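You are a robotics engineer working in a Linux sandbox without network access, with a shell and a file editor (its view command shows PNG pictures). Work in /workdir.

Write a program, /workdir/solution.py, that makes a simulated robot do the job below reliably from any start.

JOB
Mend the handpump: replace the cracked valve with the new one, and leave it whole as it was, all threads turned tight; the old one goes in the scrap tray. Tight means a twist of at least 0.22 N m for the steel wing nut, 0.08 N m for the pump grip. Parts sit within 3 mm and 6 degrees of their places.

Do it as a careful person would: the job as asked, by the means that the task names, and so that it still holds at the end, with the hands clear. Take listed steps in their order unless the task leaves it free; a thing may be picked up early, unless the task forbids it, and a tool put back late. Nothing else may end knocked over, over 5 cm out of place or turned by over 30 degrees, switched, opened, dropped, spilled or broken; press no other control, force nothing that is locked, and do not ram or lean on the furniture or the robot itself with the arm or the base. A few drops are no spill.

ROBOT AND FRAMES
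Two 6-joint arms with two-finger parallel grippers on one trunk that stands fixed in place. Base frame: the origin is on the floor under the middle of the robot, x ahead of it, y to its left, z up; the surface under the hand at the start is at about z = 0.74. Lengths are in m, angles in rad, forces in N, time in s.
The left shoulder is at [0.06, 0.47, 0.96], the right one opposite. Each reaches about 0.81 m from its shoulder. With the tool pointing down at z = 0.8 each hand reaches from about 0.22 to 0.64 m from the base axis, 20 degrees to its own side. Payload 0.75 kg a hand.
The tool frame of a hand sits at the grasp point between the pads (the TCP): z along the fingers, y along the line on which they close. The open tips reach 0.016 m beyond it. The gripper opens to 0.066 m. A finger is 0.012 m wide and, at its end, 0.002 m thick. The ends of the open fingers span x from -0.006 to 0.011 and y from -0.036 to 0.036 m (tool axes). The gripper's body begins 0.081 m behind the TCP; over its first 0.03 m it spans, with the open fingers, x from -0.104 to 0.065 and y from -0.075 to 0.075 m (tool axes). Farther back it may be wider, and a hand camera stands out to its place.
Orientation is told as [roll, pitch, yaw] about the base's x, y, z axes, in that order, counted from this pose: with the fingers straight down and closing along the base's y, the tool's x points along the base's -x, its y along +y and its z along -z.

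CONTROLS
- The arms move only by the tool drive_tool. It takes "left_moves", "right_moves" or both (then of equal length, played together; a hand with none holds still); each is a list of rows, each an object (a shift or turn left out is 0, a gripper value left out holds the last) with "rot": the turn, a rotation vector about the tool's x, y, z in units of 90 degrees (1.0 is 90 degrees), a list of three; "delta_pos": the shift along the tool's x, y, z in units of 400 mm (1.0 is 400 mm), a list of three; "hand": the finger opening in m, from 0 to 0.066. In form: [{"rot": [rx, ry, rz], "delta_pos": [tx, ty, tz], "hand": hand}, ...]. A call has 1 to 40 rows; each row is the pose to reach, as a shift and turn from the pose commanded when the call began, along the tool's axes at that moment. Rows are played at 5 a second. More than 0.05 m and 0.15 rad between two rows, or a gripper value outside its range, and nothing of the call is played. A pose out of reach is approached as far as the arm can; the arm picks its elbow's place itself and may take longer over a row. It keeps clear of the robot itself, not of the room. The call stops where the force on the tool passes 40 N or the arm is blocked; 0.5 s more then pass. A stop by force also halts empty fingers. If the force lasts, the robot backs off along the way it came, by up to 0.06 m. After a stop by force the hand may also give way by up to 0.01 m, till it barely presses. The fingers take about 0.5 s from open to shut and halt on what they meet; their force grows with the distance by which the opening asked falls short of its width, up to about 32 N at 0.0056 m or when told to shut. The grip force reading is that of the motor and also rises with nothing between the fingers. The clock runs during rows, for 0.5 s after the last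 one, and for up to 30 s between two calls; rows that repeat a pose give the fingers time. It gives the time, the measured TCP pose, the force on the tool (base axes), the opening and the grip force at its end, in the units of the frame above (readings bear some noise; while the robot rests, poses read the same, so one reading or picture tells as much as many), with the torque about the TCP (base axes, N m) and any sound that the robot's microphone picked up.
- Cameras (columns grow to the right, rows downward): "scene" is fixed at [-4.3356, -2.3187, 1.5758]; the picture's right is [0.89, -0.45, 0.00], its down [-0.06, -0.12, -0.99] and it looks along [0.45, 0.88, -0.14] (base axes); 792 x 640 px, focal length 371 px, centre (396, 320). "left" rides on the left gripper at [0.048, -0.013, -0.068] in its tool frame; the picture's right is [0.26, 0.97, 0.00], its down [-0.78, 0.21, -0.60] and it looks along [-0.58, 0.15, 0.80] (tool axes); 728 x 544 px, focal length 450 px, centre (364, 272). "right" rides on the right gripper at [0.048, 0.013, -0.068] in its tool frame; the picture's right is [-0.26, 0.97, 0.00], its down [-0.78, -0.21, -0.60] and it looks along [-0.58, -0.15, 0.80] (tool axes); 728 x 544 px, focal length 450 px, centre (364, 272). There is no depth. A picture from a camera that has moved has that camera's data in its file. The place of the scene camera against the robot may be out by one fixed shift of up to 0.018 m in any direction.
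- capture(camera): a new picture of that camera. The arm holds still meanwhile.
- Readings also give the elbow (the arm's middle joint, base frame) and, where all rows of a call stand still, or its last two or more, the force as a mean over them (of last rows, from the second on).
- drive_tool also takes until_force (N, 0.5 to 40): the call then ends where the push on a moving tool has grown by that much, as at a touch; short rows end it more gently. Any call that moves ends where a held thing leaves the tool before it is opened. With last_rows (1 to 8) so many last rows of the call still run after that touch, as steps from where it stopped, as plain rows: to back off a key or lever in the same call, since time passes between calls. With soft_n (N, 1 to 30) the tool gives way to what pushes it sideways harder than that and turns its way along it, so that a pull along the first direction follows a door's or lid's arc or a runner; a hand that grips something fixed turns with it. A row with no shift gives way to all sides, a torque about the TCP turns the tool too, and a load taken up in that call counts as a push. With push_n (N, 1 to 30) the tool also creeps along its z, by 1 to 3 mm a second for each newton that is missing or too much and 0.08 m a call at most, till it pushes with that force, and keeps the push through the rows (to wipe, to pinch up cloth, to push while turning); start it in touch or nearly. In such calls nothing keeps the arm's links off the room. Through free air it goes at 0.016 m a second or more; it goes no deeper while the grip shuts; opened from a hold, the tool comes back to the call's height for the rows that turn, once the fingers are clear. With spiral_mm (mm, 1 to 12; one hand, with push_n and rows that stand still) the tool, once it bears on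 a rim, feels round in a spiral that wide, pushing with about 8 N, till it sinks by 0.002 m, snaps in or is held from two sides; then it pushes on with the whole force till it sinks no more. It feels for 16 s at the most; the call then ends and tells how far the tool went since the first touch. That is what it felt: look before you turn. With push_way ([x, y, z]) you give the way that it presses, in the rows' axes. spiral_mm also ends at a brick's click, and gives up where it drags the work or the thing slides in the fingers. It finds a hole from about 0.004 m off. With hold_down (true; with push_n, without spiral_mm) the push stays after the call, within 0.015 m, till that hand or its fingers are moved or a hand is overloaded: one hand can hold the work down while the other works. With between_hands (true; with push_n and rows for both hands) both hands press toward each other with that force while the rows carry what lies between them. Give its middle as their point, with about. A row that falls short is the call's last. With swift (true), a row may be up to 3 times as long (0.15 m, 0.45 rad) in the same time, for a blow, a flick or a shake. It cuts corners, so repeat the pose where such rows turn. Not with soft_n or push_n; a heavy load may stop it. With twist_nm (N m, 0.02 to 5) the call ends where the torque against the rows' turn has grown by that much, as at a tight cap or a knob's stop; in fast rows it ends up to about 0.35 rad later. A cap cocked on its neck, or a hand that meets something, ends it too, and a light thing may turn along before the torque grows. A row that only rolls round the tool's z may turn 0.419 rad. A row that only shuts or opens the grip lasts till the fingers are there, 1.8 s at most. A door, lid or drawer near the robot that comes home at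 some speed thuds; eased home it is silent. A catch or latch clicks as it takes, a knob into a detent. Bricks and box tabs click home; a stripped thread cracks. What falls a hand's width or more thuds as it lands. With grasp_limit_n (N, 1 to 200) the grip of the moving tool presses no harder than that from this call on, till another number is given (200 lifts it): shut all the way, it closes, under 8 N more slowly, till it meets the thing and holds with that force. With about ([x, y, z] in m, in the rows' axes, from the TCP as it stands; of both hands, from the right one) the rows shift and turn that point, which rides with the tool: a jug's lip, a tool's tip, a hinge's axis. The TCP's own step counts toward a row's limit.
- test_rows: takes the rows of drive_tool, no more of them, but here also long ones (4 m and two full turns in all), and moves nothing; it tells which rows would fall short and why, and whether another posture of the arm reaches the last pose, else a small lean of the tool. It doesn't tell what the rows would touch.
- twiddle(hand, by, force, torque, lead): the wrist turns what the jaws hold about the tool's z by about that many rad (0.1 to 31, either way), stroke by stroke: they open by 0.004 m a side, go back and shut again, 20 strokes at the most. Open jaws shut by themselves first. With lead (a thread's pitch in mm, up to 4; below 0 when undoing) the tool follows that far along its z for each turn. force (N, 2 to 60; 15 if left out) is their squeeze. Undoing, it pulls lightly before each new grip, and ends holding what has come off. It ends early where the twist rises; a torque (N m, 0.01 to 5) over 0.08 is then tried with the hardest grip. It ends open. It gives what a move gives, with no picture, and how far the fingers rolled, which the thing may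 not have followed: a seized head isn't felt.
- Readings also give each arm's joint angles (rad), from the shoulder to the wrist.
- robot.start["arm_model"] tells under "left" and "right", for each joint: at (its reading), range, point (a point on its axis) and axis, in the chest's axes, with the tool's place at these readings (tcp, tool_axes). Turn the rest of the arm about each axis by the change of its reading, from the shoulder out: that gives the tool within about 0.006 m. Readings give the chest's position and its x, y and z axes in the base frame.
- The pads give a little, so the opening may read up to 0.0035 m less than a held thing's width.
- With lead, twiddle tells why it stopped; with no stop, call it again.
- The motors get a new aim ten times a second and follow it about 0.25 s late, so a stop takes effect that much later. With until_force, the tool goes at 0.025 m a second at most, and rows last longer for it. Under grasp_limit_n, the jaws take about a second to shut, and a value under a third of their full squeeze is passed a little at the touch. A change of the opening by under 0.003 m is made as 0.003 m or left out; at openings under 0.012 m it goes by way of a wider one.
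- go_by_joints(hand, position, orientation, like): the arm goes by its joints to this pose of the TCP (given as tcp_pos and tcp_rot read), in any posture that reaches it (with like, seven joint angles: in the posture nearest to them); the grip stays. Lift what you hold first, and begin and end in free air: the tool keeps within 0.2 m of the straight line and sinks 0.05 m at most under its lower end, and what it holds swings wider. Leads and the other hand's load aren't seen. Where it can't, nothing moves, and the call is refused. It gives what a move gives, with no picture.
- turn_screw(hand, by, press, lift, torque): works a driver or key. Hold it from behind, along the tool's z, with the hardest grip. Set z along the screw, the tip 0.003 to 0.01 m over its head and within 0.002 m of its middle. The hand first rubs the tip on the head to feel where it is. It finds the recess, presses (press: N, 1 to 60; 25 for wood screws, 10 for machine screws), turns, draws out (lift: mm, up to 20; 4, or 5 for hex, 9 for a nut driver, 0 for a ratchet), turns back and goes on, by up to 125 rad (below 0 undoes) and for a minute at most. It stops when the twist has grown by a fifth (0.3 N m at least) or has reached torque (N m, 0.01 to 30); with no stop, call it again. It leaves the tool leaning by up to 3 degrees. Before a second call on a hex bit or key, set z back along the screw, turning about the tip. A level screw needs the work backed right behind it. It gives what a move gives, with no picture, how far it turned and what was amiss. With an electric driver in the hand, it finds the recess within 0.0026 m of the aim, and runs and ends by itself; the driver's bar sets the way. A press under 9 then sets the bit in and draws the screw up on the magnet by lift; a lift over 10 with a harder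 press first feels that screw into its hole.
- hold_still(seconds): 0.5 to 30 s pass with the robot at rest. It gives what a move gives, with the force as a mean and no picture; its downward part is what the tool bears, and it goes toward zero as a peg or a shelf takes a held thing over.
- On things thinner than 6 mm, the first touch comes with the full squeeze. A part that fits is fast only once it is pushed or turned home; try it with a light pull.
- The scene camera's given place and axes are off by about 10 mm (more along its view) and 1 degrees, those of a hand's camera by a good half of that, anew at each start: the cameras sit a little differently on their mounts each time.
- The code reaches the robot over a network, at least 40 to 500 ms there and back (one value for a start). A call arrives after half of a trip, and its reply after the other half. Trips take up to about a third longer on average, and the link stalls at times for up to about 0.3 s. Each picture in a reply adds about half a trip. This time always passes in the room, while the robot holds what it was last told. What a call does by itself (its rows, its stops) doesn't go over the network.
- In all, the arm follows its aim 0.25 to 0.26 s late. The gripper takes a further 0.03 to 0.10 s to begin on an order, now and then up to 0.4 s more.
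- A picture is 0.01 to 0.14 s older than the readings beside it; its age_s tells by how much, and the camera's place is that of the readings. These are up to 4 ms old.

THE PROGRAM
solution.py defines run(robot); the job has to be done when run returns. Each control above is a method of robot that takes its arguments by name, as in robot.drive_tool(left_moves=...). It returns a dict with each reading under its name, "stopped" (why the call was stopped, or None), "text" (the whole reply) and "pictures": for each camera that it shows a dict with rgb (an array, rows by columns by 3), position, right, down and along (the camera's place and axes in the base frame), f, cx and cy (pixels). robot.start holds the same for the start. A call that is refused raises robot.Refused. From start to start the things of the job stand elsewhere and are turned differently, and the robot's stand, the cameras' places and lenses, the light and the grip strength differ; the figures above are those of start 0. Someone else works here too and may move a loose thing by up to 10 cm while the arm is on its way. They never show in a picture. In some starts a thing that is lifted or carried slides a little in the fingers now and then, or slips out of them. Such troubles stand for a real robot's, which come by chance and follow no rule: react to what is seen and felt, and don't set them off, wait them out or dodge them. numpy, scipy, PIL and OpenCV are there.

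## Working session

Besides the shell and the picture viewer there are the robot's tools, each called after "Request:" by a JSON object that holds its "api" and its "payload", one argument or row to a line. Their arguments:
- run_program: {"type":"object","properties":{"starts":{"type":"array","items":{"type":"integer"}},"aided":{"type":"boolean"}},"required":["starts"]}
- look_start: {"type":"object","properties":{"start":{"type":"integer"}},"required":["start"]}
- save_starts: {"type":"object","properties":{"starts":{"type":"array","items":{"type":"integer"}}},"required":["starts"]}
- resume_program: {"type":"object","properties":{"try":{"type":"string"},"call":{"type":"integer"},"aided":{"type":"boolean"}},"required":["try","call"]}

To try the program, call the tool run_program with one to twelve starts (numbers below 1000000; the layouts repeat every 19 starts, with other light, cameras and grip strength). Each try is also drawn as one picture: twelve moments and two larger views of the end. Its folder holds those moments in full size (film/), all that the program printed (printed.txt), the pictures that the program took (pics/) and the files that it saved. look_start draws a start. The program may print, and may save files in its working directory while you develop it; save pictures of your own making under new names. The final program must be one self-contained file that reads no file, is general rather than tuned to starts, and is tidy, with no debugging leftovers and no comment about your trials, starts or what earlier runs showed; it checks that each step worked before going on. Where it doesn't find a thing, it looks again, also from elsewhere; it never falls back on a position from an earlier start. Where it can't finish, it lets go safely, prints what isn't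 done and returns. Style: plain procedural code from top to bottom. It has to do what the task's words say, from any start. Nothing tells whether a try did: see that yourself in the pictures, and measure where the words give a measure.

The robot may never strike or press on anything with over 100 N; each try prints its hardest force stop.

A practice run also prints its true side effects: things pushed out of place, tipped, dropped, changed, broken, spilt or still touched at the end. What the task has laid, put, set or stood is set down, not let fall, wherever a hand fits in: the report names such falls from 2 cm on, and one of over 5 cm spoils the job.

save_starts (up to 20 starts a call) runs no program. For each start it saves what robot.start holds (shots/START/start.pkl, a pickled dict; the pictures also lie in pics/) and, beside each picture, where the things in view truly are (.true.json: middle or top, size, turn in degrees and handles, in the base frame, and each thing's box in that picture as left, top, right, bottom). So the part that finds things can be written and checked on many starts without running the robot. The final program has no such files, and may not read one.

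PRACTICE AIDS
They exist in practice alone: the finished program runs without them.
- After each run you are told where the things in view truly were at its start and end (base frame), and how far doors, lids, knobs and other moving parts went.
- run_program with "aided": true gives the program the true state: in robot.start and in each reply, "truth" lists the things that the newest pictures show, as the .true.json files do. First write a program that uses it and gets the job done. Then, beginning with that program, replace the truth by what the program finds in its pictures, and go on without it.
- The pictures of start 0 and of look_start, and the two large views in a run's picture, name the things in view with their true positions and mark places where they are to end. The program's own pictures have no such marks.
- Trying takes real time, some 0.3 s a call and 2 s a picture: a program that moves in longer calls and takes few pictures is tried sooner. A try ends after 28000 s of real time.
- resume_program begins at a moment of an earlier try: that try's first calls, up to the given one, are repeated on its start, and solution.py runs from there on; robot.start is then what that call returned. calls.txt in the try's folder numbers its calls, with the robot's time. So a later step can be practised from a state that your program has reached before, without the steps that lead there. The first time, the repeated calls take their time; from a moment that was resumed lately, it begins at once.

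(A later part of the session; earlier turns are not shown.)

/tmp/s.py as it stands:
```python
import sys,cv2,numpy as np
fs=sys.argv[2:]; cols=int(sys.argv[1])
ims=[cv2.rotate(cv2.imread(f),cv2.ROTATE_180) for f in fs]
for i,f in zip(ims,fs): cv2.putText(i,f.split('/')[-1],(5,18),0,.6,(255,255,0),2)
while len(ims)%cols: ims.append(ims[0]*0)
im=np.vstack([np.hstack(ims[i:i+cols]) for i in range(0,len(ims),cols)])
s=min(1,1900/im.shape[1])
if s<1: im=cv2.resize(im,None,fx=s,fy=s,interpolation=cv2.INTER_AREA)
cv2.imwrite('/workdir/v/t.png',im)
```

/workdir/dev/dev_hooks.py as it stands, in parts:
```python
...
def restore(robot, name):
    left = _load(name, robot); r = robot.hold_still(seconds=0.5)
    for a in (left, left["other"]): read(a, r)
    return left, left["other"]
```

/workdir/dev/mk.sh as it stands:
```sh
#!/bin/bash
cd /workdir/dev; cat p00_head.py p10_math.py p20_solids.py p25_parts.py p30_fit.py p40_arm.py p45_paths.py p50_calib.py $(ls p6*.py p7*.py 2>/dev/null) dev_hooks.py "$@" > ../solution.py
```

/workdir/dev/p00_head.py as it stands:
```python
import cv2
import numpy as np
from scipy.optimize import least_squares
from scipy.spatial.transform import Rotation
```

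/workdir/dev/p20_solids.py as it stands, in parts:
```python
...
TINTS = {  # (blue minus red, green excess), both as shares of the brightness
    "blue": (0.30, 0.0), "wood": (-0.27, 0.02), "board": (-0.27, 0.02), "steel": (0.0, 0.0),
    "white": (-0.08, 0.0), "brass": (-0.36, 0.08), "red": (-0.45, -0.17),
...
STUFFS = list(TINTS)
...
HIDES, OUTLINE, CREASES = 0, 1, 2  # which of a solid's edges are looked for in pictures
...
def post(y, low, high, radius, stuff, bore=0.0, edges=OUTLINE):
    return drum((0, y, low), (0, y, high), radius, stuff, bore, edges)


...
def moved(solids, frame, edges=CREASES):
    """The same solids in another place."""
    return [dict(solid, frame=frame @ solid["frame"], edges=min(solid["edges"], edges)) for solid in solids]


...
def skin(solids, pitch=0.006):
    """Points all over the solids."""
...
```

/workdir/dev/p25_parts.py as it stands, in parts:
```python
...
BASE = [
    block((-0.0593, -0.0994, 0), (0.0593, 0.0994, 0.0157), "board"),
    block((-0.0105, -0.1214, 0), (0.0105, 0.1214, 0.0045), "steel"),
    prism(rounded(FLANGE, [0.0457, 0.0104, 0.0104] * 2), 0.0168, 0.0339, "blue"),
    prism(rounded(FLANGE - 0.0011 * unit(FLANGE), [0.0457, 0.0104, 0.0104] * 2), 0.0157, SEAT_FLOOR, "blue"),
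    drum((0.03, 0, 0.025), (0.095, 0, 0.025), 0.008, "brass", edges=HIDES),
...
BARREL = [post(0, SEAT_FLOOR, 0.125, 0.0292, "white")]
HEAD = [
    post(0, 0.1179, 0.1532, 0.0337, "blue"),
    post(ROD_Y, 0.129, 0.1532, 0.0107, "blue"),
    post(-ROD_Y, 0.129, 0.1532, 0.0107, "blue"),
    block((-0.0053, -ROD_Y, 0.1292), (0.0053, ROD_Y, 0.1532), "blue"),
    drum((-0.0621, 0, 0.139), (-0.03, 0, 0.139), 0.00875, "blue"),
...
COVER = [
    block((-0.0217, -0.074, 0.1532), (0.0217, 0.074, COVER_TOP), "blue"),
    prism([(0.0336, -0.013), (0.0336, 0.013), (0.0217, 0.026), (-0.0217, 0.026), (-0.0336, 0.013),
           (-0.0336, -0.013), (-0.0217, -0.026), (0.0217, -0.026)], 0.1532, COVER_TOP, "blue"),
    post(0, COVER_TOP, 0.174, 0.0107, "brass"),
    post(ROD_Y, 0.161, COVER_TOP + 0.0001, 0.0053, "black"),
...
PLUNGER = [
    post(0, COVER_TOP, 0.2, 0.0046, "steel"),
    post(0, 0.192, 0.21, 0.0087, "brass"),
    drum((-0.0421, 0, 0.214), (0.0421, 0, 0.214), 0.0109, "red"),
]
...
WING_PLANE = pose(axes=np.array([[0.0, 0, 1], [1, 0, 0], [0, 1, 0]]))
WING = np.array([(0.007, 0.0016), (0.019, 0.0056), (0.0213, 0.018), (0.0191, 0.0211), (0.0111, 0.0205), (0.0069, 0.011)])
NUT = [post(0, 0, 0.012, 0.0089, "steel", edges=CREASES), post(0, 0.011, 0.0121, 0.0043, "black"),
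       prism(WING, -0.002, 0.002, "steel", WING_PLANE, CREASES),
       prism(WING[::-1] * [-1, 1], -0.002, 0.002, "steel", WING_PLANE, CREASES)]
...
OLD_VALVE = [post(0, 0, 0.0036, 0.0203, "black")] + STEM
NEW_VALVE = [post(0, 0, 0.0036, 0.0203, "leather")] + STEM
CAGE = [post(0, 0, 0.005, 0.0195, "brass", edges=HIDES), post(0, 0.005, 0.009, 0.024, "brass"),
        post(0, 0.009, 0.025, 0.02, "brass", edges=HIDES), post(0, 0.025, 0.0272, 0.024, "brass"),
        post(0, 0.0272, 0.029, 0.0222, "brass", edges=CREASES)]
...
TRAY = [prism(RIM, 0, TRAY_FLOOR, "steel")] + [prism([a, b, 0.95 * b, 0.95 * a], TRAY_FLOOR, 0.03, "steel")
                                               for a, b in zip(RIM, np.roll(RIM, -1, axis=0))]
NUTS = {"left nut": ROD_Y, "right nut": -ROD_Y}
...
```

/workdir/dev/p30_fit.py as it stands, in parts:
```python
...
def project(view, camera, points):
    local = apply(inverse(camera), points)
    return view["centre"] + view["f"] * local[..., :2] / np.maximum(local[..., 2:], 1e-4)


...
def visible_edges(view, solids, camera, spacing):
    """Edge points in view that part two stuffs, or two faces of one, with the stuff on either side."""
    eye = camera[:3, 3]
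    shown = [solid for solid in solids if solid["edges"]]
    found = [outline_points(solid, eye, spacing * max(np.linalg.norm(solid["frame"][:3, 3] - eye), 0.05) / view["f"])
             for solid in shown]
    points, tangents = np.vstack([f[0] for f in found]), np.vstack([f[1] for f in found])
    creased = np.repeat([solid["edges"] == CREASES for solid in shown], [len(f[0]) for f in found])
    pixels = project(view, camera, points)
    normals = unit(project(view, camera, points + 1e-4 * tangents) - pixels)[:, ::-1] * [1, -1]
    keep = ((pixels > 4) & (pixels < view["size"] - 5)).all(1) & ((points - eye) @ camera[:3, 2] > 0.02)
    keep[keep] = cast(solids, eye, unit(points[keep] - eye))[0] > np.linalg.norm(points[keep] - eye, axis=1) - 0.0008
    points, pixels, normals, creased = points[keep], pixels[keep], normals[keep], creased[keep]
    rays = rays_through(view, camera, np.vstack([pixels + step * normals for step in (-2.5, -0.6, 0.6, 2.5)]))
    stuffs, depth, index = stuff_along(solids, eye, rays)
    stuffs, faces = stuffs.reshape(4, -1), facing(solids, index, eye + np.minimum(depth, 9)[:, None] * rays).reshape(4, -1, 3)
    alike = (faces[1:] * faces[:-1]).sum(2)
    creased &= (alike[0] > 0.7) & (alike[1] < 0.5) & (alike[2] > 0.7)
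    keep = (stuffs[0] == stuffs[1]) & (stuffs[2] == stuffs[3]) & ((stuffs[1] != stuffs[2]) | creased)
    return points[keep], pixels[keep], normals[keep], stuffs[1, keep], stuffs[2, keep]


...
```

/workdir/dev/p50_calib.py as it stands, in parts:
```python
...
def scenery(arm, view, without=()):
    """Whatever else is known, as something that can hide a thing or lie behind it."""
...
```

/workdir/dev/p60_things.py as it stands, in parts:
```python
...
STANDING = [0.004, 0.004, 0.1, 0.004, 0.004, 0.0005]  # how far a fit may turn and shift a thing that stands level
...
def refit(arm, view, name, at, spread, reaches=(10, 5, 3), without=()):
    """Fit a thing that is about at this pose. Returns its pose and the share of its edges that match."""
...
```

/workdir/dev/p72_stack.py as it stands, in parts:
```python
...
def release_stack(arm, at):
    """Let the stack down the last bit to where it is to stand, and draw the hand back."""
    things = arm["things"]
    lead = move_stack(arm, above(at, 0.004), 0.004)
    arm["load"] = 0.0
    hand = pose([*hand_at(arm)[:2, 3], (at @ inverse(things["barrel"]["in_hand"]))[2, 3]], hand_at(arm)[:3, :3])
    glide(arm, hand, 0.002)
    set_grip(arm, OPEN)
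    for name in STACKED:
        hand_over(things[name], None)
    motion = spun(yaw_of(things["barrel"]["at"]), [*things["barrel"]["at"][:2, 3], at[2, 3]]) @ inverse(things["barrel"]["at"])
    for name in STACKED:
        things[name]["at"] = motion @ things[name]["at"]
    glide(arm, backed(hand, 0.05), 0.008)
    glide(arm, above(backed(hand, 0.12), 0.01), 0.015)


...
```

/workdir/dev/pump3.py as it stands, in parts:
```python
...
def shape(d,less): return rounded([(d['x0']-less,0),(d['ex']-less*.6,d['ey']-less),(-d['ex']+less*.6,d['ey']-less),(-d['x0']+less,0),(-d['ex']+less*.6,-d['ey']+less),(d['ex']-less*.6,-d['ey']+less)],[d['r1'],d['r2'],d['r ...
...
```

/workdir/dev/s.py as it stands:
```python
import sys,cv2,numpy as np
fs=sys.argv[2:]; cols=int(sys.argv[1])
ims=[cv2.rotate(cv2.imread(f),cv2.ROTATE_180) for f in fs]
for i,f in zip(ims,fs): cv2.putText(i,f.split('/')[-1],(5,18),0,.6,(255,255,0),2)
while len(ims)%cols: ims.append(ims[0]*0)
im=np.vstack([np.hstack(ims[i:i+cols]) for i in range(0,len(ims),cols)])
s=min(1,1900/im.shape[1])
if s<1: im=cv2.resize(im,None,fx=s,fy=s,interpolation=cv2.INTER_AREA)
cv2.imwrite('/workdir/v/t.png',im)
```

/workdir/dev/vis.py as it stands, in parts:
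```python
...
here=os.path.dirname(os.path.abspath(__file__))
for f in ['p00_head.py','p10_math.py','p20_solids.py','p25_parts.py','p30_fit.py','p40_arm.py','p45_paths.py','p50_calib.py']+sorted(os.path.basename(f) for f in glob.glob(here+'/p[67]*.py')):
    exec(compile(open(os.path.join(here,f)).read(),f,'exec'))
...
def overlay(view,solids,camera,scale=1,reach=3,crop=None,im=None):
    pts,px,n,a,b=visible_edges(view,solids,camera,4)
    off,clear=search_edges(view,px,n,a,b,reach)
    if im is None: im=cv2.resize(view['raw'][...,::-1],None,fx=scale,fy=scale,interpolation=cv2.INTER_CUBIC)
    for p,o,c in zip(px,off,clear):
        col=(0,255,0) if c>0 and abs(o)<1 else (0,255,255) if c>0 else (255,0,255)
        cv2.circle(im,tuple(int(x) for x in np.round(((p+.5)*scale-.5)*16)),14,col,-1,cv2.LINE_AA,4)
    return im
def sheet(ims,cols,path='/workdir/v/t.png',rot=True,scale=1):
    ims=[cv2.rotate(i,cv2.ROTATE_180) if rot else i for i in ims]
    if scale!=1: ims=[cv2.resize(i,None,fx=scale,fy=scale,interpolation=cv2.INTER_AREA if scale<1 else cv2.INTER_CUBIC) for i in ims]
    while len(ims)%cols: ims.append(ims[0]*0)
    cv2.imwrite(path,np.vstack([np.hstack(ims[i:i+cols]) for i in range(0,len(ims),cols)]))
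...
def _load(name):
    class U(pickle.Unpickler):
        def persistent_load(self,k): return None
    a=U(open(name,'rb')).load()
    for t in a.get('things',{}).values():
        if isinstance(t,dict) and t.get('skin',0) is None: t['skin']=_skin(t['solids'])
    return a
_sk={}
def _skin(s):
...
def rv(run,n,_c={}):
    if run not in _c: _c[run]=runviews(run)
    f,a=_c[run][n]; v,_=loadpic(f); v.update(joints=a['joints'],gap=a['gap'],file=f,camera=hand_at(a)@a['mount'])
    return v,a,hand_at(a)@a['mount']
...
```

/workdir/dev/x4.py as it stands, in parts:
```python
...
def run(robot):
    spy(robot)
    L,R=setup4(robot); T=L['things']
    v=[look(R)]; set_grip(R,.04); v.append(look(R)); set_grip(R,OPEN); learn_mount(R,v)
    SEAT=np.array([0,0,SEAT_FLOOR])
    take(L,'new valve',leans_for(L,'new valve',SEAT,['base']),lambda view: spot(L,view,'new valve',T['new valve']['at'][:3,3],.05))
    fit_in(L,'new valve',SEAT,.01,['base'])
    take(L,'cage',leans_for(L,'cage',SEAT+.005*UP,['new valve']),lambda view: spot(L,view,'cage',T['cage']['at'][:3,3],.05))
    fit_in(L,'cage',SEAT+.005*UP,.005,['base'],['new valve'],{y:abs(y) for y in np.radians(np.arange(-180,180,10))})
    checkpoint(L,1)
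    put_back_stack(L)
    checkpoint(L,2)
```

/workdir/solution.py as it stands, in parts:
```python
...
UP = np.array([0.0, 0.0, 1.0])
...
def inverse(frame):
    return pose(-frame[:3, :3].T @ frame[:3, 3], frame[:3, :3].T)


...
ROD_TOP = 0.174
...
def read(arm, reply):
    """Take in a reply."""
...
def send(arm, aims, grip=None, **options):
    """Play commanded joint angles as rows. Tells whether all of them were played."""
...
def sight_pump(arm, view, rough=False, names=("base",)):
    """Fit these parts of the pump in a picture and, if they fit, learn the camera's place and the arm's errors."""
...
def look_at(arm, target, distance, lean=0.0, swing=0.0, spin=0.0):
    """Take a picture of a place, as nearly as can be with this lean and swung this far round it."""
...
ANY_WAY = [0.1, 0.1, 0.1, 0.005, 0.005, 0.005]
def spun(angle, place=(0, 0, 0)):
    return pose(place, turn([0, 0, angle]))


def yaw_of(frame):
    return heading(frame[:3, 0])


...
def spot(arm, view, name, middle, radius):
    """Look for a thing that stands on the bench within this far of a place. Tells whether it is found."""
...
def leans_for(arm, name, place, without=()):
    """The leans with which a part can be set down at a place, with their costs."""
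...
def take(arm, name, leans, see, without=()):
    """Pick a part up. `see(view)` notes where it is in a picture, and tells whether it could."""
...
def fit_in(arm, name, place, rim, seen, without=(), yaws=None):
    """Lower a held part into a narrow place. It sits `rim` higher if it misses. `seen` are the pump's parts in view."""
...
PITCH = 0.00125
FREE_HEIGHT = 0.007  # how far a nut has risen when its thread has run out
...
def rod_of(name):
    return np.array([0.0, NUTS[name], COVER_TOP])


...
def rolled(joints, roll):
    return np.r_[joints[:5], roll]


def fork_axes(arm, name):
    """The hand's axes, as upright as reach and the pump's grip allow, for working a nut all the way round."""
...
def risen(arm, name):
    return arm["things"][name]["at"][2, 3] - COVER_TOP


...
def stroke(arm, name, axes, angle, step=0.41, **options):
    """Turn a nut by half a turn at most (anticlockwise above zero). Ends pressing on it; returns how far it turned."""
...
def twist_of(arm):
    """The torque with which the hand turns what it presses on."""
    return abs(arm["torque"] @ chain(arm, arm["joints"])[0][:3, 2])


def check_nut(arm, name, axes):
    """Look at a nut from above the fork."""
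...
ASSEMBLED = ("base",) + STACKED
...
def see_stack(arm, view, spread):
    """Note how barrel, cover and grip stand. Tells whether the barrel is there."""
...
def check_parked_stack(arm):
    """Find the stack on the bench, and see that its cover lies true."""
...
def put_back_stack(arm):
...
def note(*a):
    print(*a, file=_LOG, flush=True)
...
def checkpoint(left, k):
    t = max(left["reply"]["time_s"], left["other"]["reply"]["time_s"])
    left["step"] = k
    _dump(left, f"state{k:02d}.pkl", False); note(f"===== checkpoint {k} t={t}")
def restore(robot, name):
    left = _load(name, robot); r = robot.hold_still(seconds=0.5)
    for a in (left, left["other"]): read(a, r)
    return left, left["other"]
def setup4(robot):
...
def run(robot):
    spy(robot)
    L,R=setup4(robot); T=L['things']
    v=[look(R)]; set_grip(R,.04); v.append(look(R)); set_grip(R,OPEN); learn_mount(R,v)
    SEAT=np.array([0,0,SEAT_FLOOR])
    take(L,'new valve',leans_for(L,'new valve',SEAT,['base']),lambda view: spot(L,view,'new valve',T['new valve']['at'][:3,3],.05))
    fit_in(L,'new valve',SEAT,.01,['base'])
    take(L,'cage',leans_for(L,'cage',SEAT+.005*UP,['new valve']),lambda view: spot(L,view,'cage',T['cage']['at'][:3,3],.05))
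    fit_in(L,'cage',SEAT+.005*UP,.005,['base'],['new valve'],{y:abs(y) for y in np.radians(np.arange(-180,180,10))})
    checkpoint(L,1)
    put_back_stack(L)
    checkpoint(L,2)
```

```bash
cd /workdir/dev; python - <<'E'
s=open('x4.py').read()
s=s.replace("    put_back_stack(L)\n    checkpoint(L,2)","""    check_parked_stack(L)
    checkpoint(L,2)
    put_back_stack(L)
    checkpoint(L,3)
    view=look_at(L,.15*UP,.24,.1); sight_pump(L,view); see_stack(L,view,ANY_WAY)
    for name,most in (('left nut',.6),('right nut',2.5)):
        top=rod_of(name)+FREE_HEIGHT*UP
        take(L,name,leans_for(L,name,top,['base','cover']),lambda view: spot(L,view,name,T[name]['at'][:3,3],.05))
        fit_in(L,name,top,ROD_TOP-top[2],ASSEMBLED,['base','cover'])
        checkpoint(L,4+2*(name=='right nut'))
        axes=fork_axes(L,name)
        check_nut(L,name,axes)
        for k in range(8):
            n=min(4,int((risen(L,name)-.0005)/PITCH*2))
            if n<1: break
            for i in range(n): stroke(L,name,axes,-np.pi)
            check_nut(L,name,axes)
        checkpoint(L,5+2*(name=='right nut'))
        for k in range(6):
            if stroke(L,name,axes,-2.6,.08,twist_nm=.12)>-2.2: break
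        for k in range(40):
            send(L,[rolled(L['aim'],L['aim'][5]-.025)]*2)
            note('TWIST',np.degrees(L['aim'][5]).round(2),np.degrees(L['joints'][5]).round(2),twist_of(L),L['gap'],L['reply']['left_finger_force'])
            if twist_of(L)>most or 'crack' in L['reply']['text']: break
        check_nut(L,name,axes)""")
open('x5.py','w').write(s)
E
./mk.sh x5.py; python -m py_compile ../solution.py
```

```text
(no output)
```

Request:
{"api": "resume_program", "payload": {
  "try": "019_start4",
  "call": 262,
  "aided": true
}}

```text
start 4: the program crashed; ended at 638 s after 79 calls; force stops 0; side effects: none; picture: runs/022_start4/film.png
truly, at the start (base frame, m): new valve middle [0.296, 0.049, 0.751], turned 68.0 degrees; pump barrel middle [0.49, 0.3, 0.82], turned -90.0 degrees; spout head middle [0.467, 0.3, 0.875], turned -90.0 degrees; pump cover middle [0.49, 0.3, 0.903], turned -90.0 degrees; steel wing nut middle [0.49, 0.36, 0.913], turned -90.0 degrees; steel wing nut middle [0.49, 0.24, 0.913], turned -90.0 degrees; pump grip middle [0.49, 0.3, 0.948], turned -90.0 degrees
truly, at the end (base frame, m): pump barrel middle [0.49, 0.3, 0.82], turned -92.0 degrees; spout head middle [0.467, 0.3, 0.875], turned -90.0 degrees; pump cover middle [0.49, 0.3, 0.903], turned -90.0 degrees; steel wing nut middle [0.359, 0.399, 0.751], turned 0.0 degrees; steel wing nut middle [0.37, 0.316, 0.751], turned 158.0 degrees; pump grip middle [0.489, 0.299, 0.948], turned -88.0 degrees; cracked valve middle [0.38, 0.16, 0.751], turned -78.0 degrees; scrap tray middle [0.534, 0.034, 0.755], turned 171.0 degrees; crusher crank middle [0.539, -0.512, 0.773], turned -2.0 degrees
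Traceback (most recent call last):
  File "solution.py", line 1670, in run
    take(L,name,leans_for(L,name,top,['base','cover']),lambda view: spot(L,view,name,T[name]['at'][:3,3],.05))
    ~~~~^^^^^^^^^^^^^^^^^^^^^^^^^^^^^^^^^^^^^^^^^^^^^^^^^^^^^^^^^^^^^^^^^^^^^^^^^^^^^^^^^^^^^^^^^^^^^^^^^^^^^^
  File "solution.py", line 1166, in take
    raise Slipped(f"the {name} is not where it was")
<run_path>.Slipped: the left nut is not where it was
```

```bash
cd /workdir/runs/022_start4; sed -n '/checkpoint 2/,$p' log.txt | grep -v "TRUTH.*\(valve\|tray\|nut\)" | cut -c1-220; ls pics | tail -12; cd pics; python /workdir/dev/s.py 2 $(ls *.png | tail -4)
```

```text
===== checkpoint 2 t=550.1
   . l t=559.0 n=34 p=[-46.37 325.31  77.19] gap=65.7 F=[-1.7 -2.   2.1] T=[-0.07  0.04 -0.05] lag=[-0.33 -0.34 -0.94  0.14  0.17 -0.05]  
   . l t=561.1 n=7 p=[ -9.08 266.83  64.53] gap=65.7 F=[-0.4  0.3  1.3] T=[-0.06  0.03 -0.06] lag=[ 0.32 -0.27 -0.03  0.47  0.14 -0.12]  
   . l t=564.2 n=12 p=[ 17.47 225.13  60.39] gap=65.7 F=[-0.4  0.3  0.4] T=[-0.03 -0.03 -0.05] lag=[ 0.43 -0.43  0.03  0.54  0.04  0.3 ]  
   . l t=565.6 n=2 p=[ 17.76 224.89  60.17] gap=56.7 F=[-1.4  1.4  1.8] T=[ 0.2  -0.06 -0.04] lag=[ 0.39 -0.49  0.04  0.43  0.04  0.24]  
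   . l t=567.4 n=5 p=[ 17.68 224.4   81.62] gap=56.7 F=[  3.2   1.7 -11. ] T=[0.12 0.01 0.05] lag=[ 0.19 -2.54 -0.36  0.72  1.45  0.19]  
   . l t=571.7 n=18 p=[ 16.71 224.41 247.14] gap=56.7 F=[  0.   -0.2 -10.5] T=[ 0.06 -0.04  0.11] lag=[ 0.22 -2.45 -1.4   1.43  1.2   0.3 ]  
   . l t=580.5 n=40 p=[ -1.18  18.54 247.38] gap=56.7 F=[-3.5 -0.1 -6.5] T=[-0.02 -0.05 -0.07] lag=[ 0.32 -0.8  -1.32  1.63  0.53  0.14]  
   . l t=582.2 n=5 p=[ -2.2    5.32 245.38] gap=56.7 F=[-4.2  0.7 -6.9] T=[ 0.09 -0.06 -0.07] lag=[ 0.3  -1.02 -1.46  1.52  0.64  0.32]  
   . l t=585.4 n=12 p=[ -2.13   4.79 161.79] gap=56.7 F=[-3.4  0.1 -5.6] T=[-0.03  0.02 -0.1 ] lag=[ 0.26 -0.89 -1.13  1.35  0.7  -0.19]  
   . r t=592.3 n=26 p=[-126.77 -154.79  174.21] gap=66.0 F=[0.  0.9 0.5] T=[-0.04  0.04  0.03] lag=[ 0.29 -0.7  -0.93 -0.24 -0.14  0.06]  
picture 9 right t=592.3
      TRUTH pump barrel [0.49, 0.3, 0.885] yaw -92.0 tilt 1 [0.84, 0.931]
      TRUTH spout head [0.467, 0.3, 0.941] yaw -91.0 tilt 1 [0.922, 0.959]
      TRUTH pump cover [0.489, 0.3, 0.969] yaw -91.0 tilt 1 [0.958, 0.98]
      TRUTH pump grip [0.488, 0.299, 0.996] yaw -88.0 tilt 1 [0.979, 1.013]
sight 0.05 24 off [-0.99 -1.03  1.48] 0.27
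sight 0.73 315 off [ 1.26 14.27  2.75] 2.11
watch 0.74 [-0.17 -0.19  0.19] [-1.21 -1.14 -0.41] [ 0.34 -1.13  0.75]
   . r t=596.2 n=5 p=[ -69.63 -187.72  173.4 ] gap=66.0 F=[ 5.1  6.7 -1. ] T=[ 0.05 -0.02 -0.01] lag=[-0.09 -2.52  0.22  0.2  -0.17 -0.43]  
picture 10 right t=596.2
      TRUTH pump barrel [0.49, 0.3, 0.885] yaw -92.0 tilt 1 [0.84, 0.931]
      TRUTH spout head [0.467, 0.3, 0.941] yaw -91.0 tilt 1 [0.922, 0.959]
      TRUTH pump cover [0.489, 0.299, 0.969] yaw -91.0 tilt 1 [0.958, 0.98]
      TRUTH pump grip [0.489, 0.299, 0.996] yaw -88.0 tilt 1 [0.979, 1.013]
sight 0.78 296 off [ 1.25 -0.43 -0.42] 0.68
watch 0.85 [-0.1  -0.25  0.18] [ 0.98 -0.47 -0.85] [-0.32 -0.2   0.92]
stack head [  0.17   1.37 200.87] foot [  1.61   1.82 100.88] [ 0.25 -0.83  0.37]
   . l t=599.2 n=6 p=[ -2.37   3.76 154.79] gap=56.7 F=[-4.   0.2 -5.5] T=[0.06 0.02 0.1 ] lag=[ 0.37 -0.99 -0.98  1.    0.95 -0.04]  
stack head [  0.1    0.44 193.87] foot [ 1.03  0.57 93.87] [ 0.07 -0.53 -0.22]
   . l t=600.9 n=5 p=[ -4.53   2.74 148.23] gap=56.7 F=[ 0.9  0.7 -5.3] T=[ 0.    0.01 -0.13] lag=[ 0.28 -0.63 -0.56  1.2   0.97 -0.18]  
stack head [ -1.6   -0.72 187.26] foot [-1.83 -0.21 87.26] [ 0.3   0.13 -0.07]
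   . l t=602.4 n=4 p=[ -2.94   2.8  142.55] gap=56.7 F=[-4.1  0.4 -5.2] T=[0.13 0.04 0.04] lag=[-0.39 -0.89 -1.03  1.51  1.15 -0.39]  
stack head [  0.01  -0.56 181.59] foot [-0.32 -0.35 81.59] [ 0.12  0.19 -0.31]
   . l t=604.3 n=6 p=[ -2.24   4.46 133.78] gap=56.7 F=[ 0.4 -0.3 -4.9] T=[-0.01  0.03 -0.1 ] lag=[-0.21 -0.88 -0.19  1.46  0.76 -0.61]  
stack head [  0.71   1.33 172.84] foot [ 0.47  1.01 72.84] [-0.18  0.14  0.16]
   . l t=606.9 n=9 p=[ -2.03   3.96 120.57] gap=56.7 F=[-1.4  0.6 -5.2] T=[-0.05  0.05 -0.09] lag=[ 0.4  -0.74 -0.96  0.91  0.76 -0.31]  
stack head [  0.48   0.69 159.65] foot [ 1.32  0.7  59.65] [ 0.01 -0.48 -0.11]
   . l t=609.0 n=7 p=[ -1.93   3.91 103.76] gap=56.7 F=[-2.6  1.9 -2.1] T=[ 0.19 -0.02 -0.05] lag=[ 0.42 -0.65 -1.03  0.67  0.63  0.02]  
   . l t=610.7 n=5 p=[-1.68  4.23 95.98] gap=56.7 F=[-3.   1.6  1.5] T=[ 0.14  0.16 -0.02] lag=[ 0.28 -0.17 -0.94  0.28  0.69 -0.43]  
   . l t=612.1 n=2 p=[-0.76  4.04 96.96] gap=66.0 F=[-2.8 -0.1  1.1] T=[0.06 0.04 0.08] lag=[ 0.28 -0.26 -0.67  0.24  0.42 -0.44]  
   . l t=614.4 n=8 p=[-10.76  52.33  99.93] gap=66.0 F=[-0.1 -0.7 -1.9] T=[0.01 0.03 0.1 ] lag=[-0.39 -1.47 -0.85 -0.02  0.25 -0.24]  
   . l t=616.3 n=6 p=[-22.83 122.33 113.42] gap=66.0 F=[-0.5 -0.6 -1.7] T=[ 0.07 -0.02  0.09] lag=[-0.18 -1.35 -1.19 -0.06  0.24  0.61]  
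   . r t=622.3 n=25 p=[-199.58 -770.64  360.25] gap=66.0 F=[ 2.4 -0.2  1.2] T=[ 0.03 -0.04  0.03] lag=[-0.37 -0.52 -0.32 -0.1   0.12  0.43]  
===== checkpoint 3 t=622.3
   . l t=629.7 n=27 p=[-88.07  18.34 289.48] gap=66.0 F=[ 0.8  0.2 -1.7] T=[ 0.03  0.06 -0.04] lag=[ 0.32 -1.22 -1.04 -0.17 -0.16  0.24]  
picture 11 left t=629.7
      TRUTH pump barrel [0.49, 0.3, 0.82] yaw -92.0 tilt 0 [0.775, 0.865]
      TRUTH spout head [0.467, 0.3, 0.875] yaw -90.0 tilt 0 [0.858, 0.893]
      TRUTH pump cover [0.49, 0.3, 0.903] yaw -90.0 tilt 0 [0.893, 0.914]
      TRUTH pump grip [0.489, 0.299, 0.948] yaw -88.0 tilt 0 [0.932, 0.965]
sight 0.79 268 off [ 2.36 -0.73  1.2 ] 0.42
refit barrel 0.88 167 0.15 [-0.76 -0.23  0.44] yaw -0.0 moved [-4.48 -0.98  0.44] [ 0.    0.61 -0.14]
refit cover 0.92 137 0.11 [ 0.27 -1.15 -0.34] yaw -0.0 moved [ 1.08 -0.09 -0.39] [ 0.1  -0.12  0.05]
refit grip 0.98 211 0.21 [ 0.28 -1.24 -0.55] yaw 2.2 moved [ 0.09 -1.16 -0.33] [0.02 0.02 0.02]
tight route -0.00010992414242616717 (0.03, np.float64(0.01599479620281162))
   . l t=637.8 n=13 p=[-130.18   99.11   65.66] gap=30.0 F=[ 0.7 -0.1  1.7] T=[0.01 0.05 0.  ] lag=[ 0.25 -0.31  0.15  0.02 -0.44  0.44]  
picture 12 left t=637.8
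      TRUTH pump barrel [0.49, 0.3, 0.82] yaw -92.0 tilt 0 [0.775, 0.865]
      TRUTH spout head [0.467, 0.3, 0.875] yaw -90.0 tilt 0 [0.858, 0.893]
      TRUTH pump cover [0.49, 0.3, 0.903] yaw -90.0 tilt 0 [0.893, 0.914]
      TRUTH pump grip [0.489, 0.299, 0.948] yaw -88.0 tilt 0 [0.932, 0.965]
refit left nut 0.54 155 0.15 [-130.69   98.55   -0.38] yaw 89.3 moved [ 0.31 -0.45 -0.38] [ 0.    0.02 -0.67]
likely [(0.6, array([-0.13,  0.1 ])), (0.39, array([-0.13,  0.1 ])), (0.38, array([-0.13,  0.1 ])), (0.35, array([-0.13,  0.1 ]))]
refit left nut 0.53 155 0.15 [-130.69   98.52   -0.35] yaw 89.9 moved [ 0.31  0.53 -0.35] [ 0.02  0.02 -6.14]
refit left nut 0.29 90 0.18 [-130.76   98.55   -0.22] yaw 64.8 moved [-0.76  0.55 -0.22] [0.   0.01 4.85]
refit left nut 0.28 86 0.19 [-130.8    98.51   -0.13] yaw 127.1 moved [ 0.2  -0.49 -0.13] [ 0.   -0.   -4.89]
refit left nut 0.26 83 0.19 [-130.79   98.52   -0.16] yaw 163.6 moved [ 0.21 -0.48 -0.16] [ 0.    0.01 -4.4 ]
358_left.json
358_left.png
369_left.json
369_left.png
381_right.json
381_right.png
383_right.json
383_right.png
397_left.json
397_left.png
400_left.json
400_left.png
```

```bash
cd /workdir/dev; cat > m9.py <<'E'
from vis import *
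v,a,c=rv('022_start4',12); T=a['things']
at,sh=refit(a,v,'left nut',T['left nut']['at'],STANDING)
S=moved(NUT,at)+scenery(a,v,['left nut'])
p=project(v,v['camera'],at[:3,3]).astype(int)*4
im=overlay(v,S,v['camera'],4)[max(p[1]-400,0):p[1]+400,p[0]-450:p[0]+450]
im2=cv2.resize(v['raw'][...,::-1],(im.shape[0]*728//544,im.shape[0]))
sheet([np.hstack([im,im2])],1)
E
python m9.py
```

```text
(no output)
```

View /workdir/v/t.png

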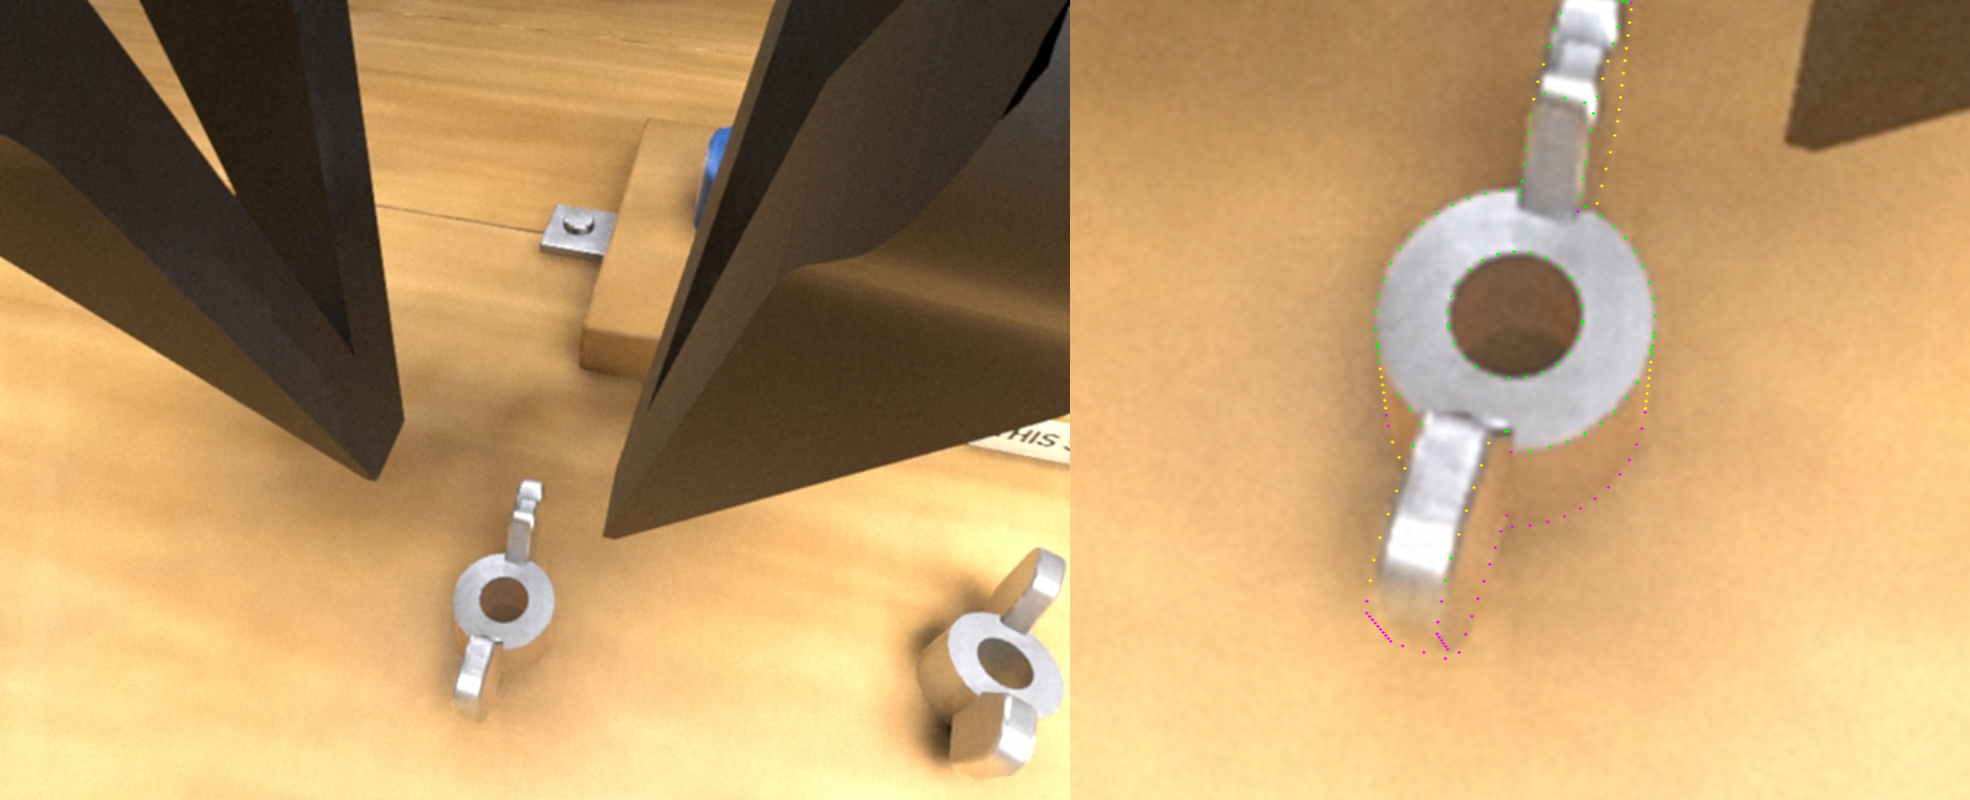

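```bash
cd /workdir/dev; python - <<'E'
s=open('p20_solids.py').read()
s=s.replace('''"blue": (0.30, 0.0), "wood": (-0.27, 0.02), "board": (-0.27, 0.02), "steel": (0.0, 0.0),''','''"blue": (0.30, 0.0), "wood": (-0.27, 0.02), "board": (-0.27, 0.02), "steel": (0.0, 0.0), "chrome": (0.0, 0.0),''')
open('p20_solids.py','w').write(s)
s=open('p25_parts.py').read()
s=s.replace('''post(0, 0, 0.012, 0.0089, "steel", edges=CREASES)''','''post(0, 0, 0.012, 0.0089, "chrome", edges=CREASES)''').replace('''0.002, "steel", WING_PLANE''','''0.002, "chrome", WING_PLANE''')
open('p25_parts.py','w').write(s)
s=open('p30_fit.py').read()
s=s.replace('''    return points[keep], pixels[keep], normals[keep], stuffs[1, keep], stuffs[2, keep]''','''    chrome = stuffs[1:3] == STUFFS.index("chrome")
    mirroring = chrome & (faces[1:3, :, 2] < 0.3)  # upright chrome takes on the colour of what lies round it
    keep &= ~mirroring.any(0) | (chrome & ~mirroring).any(0)
    return points[keep], pixels[keep], normals[keep], stuffs[1, keep], stuffs[2, keep]''')
open('p30_fit.py','w').write(s)
s=open('vis.py').read()
s=s.replace("    return a\n_sk","    if isinstance(a.get('things',{}).get('base'),dict): fresh(a['things'])\n    return a\ndef fresh(T):\n    for k,S in {'base':BASE,'barrel':BARREL+HEAD,'cover':COVER,'grip':PLUNGER,'left nut':NUT,'right nut':NUT,'cage':CAGE,'old valve':OLD_VALVE,'new valve':NEW_VALVE,'tray':TRAY}.items(): T[k]['solids']=S\n_sk")
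open('vis.py','w').write(s)
s=open('dev_hooks.py').read()
s=s.replace("    for a in (left, left[\"other\"]): read(a, r)\n","    for a in (left, left[\"other\"]): read(a, r)\n    for k,S in {'base':BASE,'barrel':BARREL+HEAD,'cover':COVER,'grip':PLUNGER,'left nut':NUT,'right nut':NUT,'cage':CAGE,'old valve':OLD_VALVE,'new valve':NEW_VALVE,'tray':TRAY}.items(): left['things'][k].update(solids=S,skin=skin(S))\n")
open('dev_hooks.py','w').write(s)
E
cat > m9.py <<'E'
from vis import *
def note(*a): print(*a)
import vis; vis.note=note
ims=[]
for run,n in (('022_start4',12),('022_start4',5),('022_start4',11),('022_start4',6),('022_start4',7),('021_start4',8)):
    v,a,c=rv(run,n); T=a['things']
    for name in NUTS:
        p=project(v,v['camera'],T[name]['at'][:3,3]).astype(int)
        if (p<50).any() or (p>v['size']-50).any(): continue
        print(run,n,name)
        at,sh=refit(a,v,name,T[name]['at'],STANDING)
        S=moved(NUT,at)+scenery(a,v,[name])
        im=cv2.getRectSubPix(overlay(v,S,v['camera'],3),(450,450),tuple(3.*project(v,v['camera'],at[:3,3]+.01*UP)))
        ims.append(im)
sheet(ims,4)
E
python m9.py
```

```text
022_start4 12 left nut
refit left nut 0.87 151 0.15 [-130.7038   98.5541   -0.3611] yaw 89.1 moved [ 0.2962 -0.4459 -0.3611] [-0.0064  0.0242 -0.8153]
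022_start4 12 right nut
refit right nut 0.9 113 0.16 [-120.0357   15.2173   -0.3167] yaw 68.4 moved [-0.0357 -0.7827 -0.3167] [ 0.0341  0.0365 -0.3931]
022_start4 5 left nut
refit left nut 0.93 17 0.2 [-131.0825   98.9146   -0.0055] yaw 89.9 moved [-0.0825 -0.0854 -0.0055] [-0.0003  0.0004 -0.0881]
```

View /workdir/v/t.png

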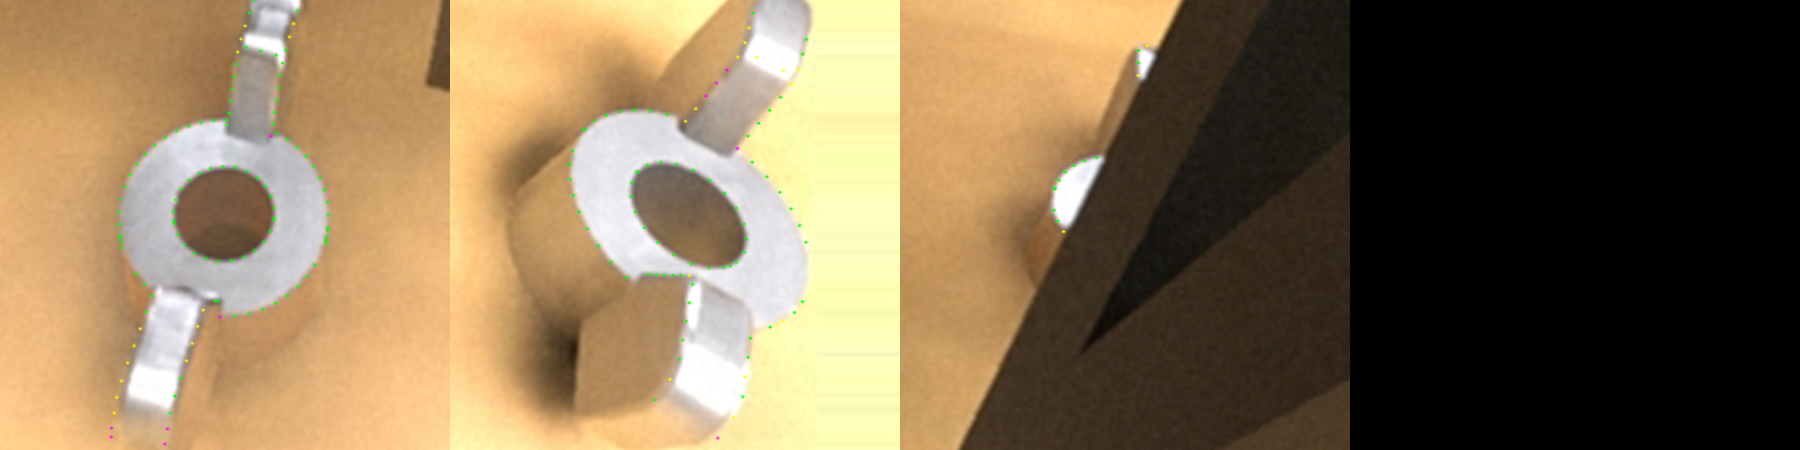

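```bash
cd /workdir/dev; python - <<'E'
s=open('p72_stack.py').read()
s=s.replace('''    motion = spun(yaw_of(things["barrel"]["at"]), [*things["barrel"]["at"][:2, 3], at[2, 3]]) @ inverse(things["barrel"]["at"])
''','''    motion = at @ inverse(things["barrel"]["at"])
''')
open('p72_stack.py','w').write(s)
s=open('x5.py').read()
a=s.index("    L,R=setup4(robot)"); b=s.index("    view=look_at(L,.15*UP")
s=s[s.index("def run"):a]+"    L,R=restore(robot,'/workdir/runs/022_start4/state03.pkl'); T=L['things']\n"+s[b:]
open('x6.py','w').write(s)
E
cat x6.py | head -8; ./mk.sh x6.py; python -m py_compile ../solution.py; grep " 622.3 s" ../runs/022_start4/calls.txt
```

```text
def run(robot):
    spy(robot)
    L,R=restore(robot,'/workdir/runs/022_start4/state03.pkl'); T=L['things']
    view=look_at(L,.15*UP,.24,.1); sight_pump(L,view); see_stack(L,view,ANY_WAY)
    for name,most in (('left nut',.6),('right nut',2.5)):
        top=rod_of(name)+FREE_HEIGHT*UP
        take(L,name,leans_for(L,name,top,['base','cover']),lambda view: spot(L,view,name,T[name]['at'][:3,3],.05))
        fit_in(L,name,top,ROD_TOP-top[2],ASSEMBLED,['base','cover'])
337 622.3 s drive_tool
```

Request:
{"api": "resume_program", "payload": {
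  "try": "022_start4",
  "call": 337,
  "aided": true
}}

```text
start 4: the program crashed; ended at 837 s after 94 calls; force stops 0; side effects: none; picture: runs/023_start4/film.png
truly, at the start (base frame, m): new valve middle [0.296, 0.049, 0.751], turned 68.0 degrees; pump barrel middle [0.49, 0.3, 0.82], turned -90.0 degrees; spout head middle [0.467, 0.3, 0.875], turned -90.0 degrees; pump cover middle [0.49, 0.3, 0.903], turned -90.0 degrees; steel wing nut middle [0.49, 0.36, 0.913], turned -90.0 degrees; steel wing nut middle [0.49, 0.24, 0.913], turned -90.0 degrees; pump grip middle [0.49, 0.3, 0.948], turned -90.0 degrees
truly, at the end (base frame, m): pump barrel middle [0.49, 0.3, 0.82], turned -92.0 degrees; pump plunger middle [0.489, 0.3, 0.875], turned -88.0 degrees; spout head middle [0.467, 0.3, 0.877], turned -90.0 degrees; pump cover middle [0.49, 0.301, 0.905], turned -90.0 degrees; steel wing nut middle [0.49, 0.36, 0.912], turned 41.0 degrees; steel wing nut middle [0.37, 0.316, 0.751], turned 158.0 degrees; pump grip middle [0.489, 0.301, 0.948], turned -88.0 degrees; cracked valve middle [0.38, 0.16, 0.751], turned -78.0 degrees; scrap tray middle [0.534, 0.034, 0.755], turned 171.0 degrees; crusher crank middle [0.539, -0.512, 0.773], turned -2.0 degrees
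Traceback (most recent call last):
  File "solution.py", line 1649, in run
    take(L,name,leans_for(L,name,top,['base','cover']),lambda view: spot(L,view,name,T[name]['at'][:3,3],.05))
    ~~~~^^^^^^^^^^^^^^^^^^^^^^^^^^^^^^^^^^^^^^^^^^^^^^^^^^^^^^^^^^^^^^^^^^^^^^^^^^^^^^^^^^^^^^^^^^^^^^^^^^^^^^
  File "solution.py", line 1164, in take
    raise Trouble(f"the {arm['side']} hand cannot get at the {name}")
<run_path>.Trouble: the left hand cannot get at the right nut
```

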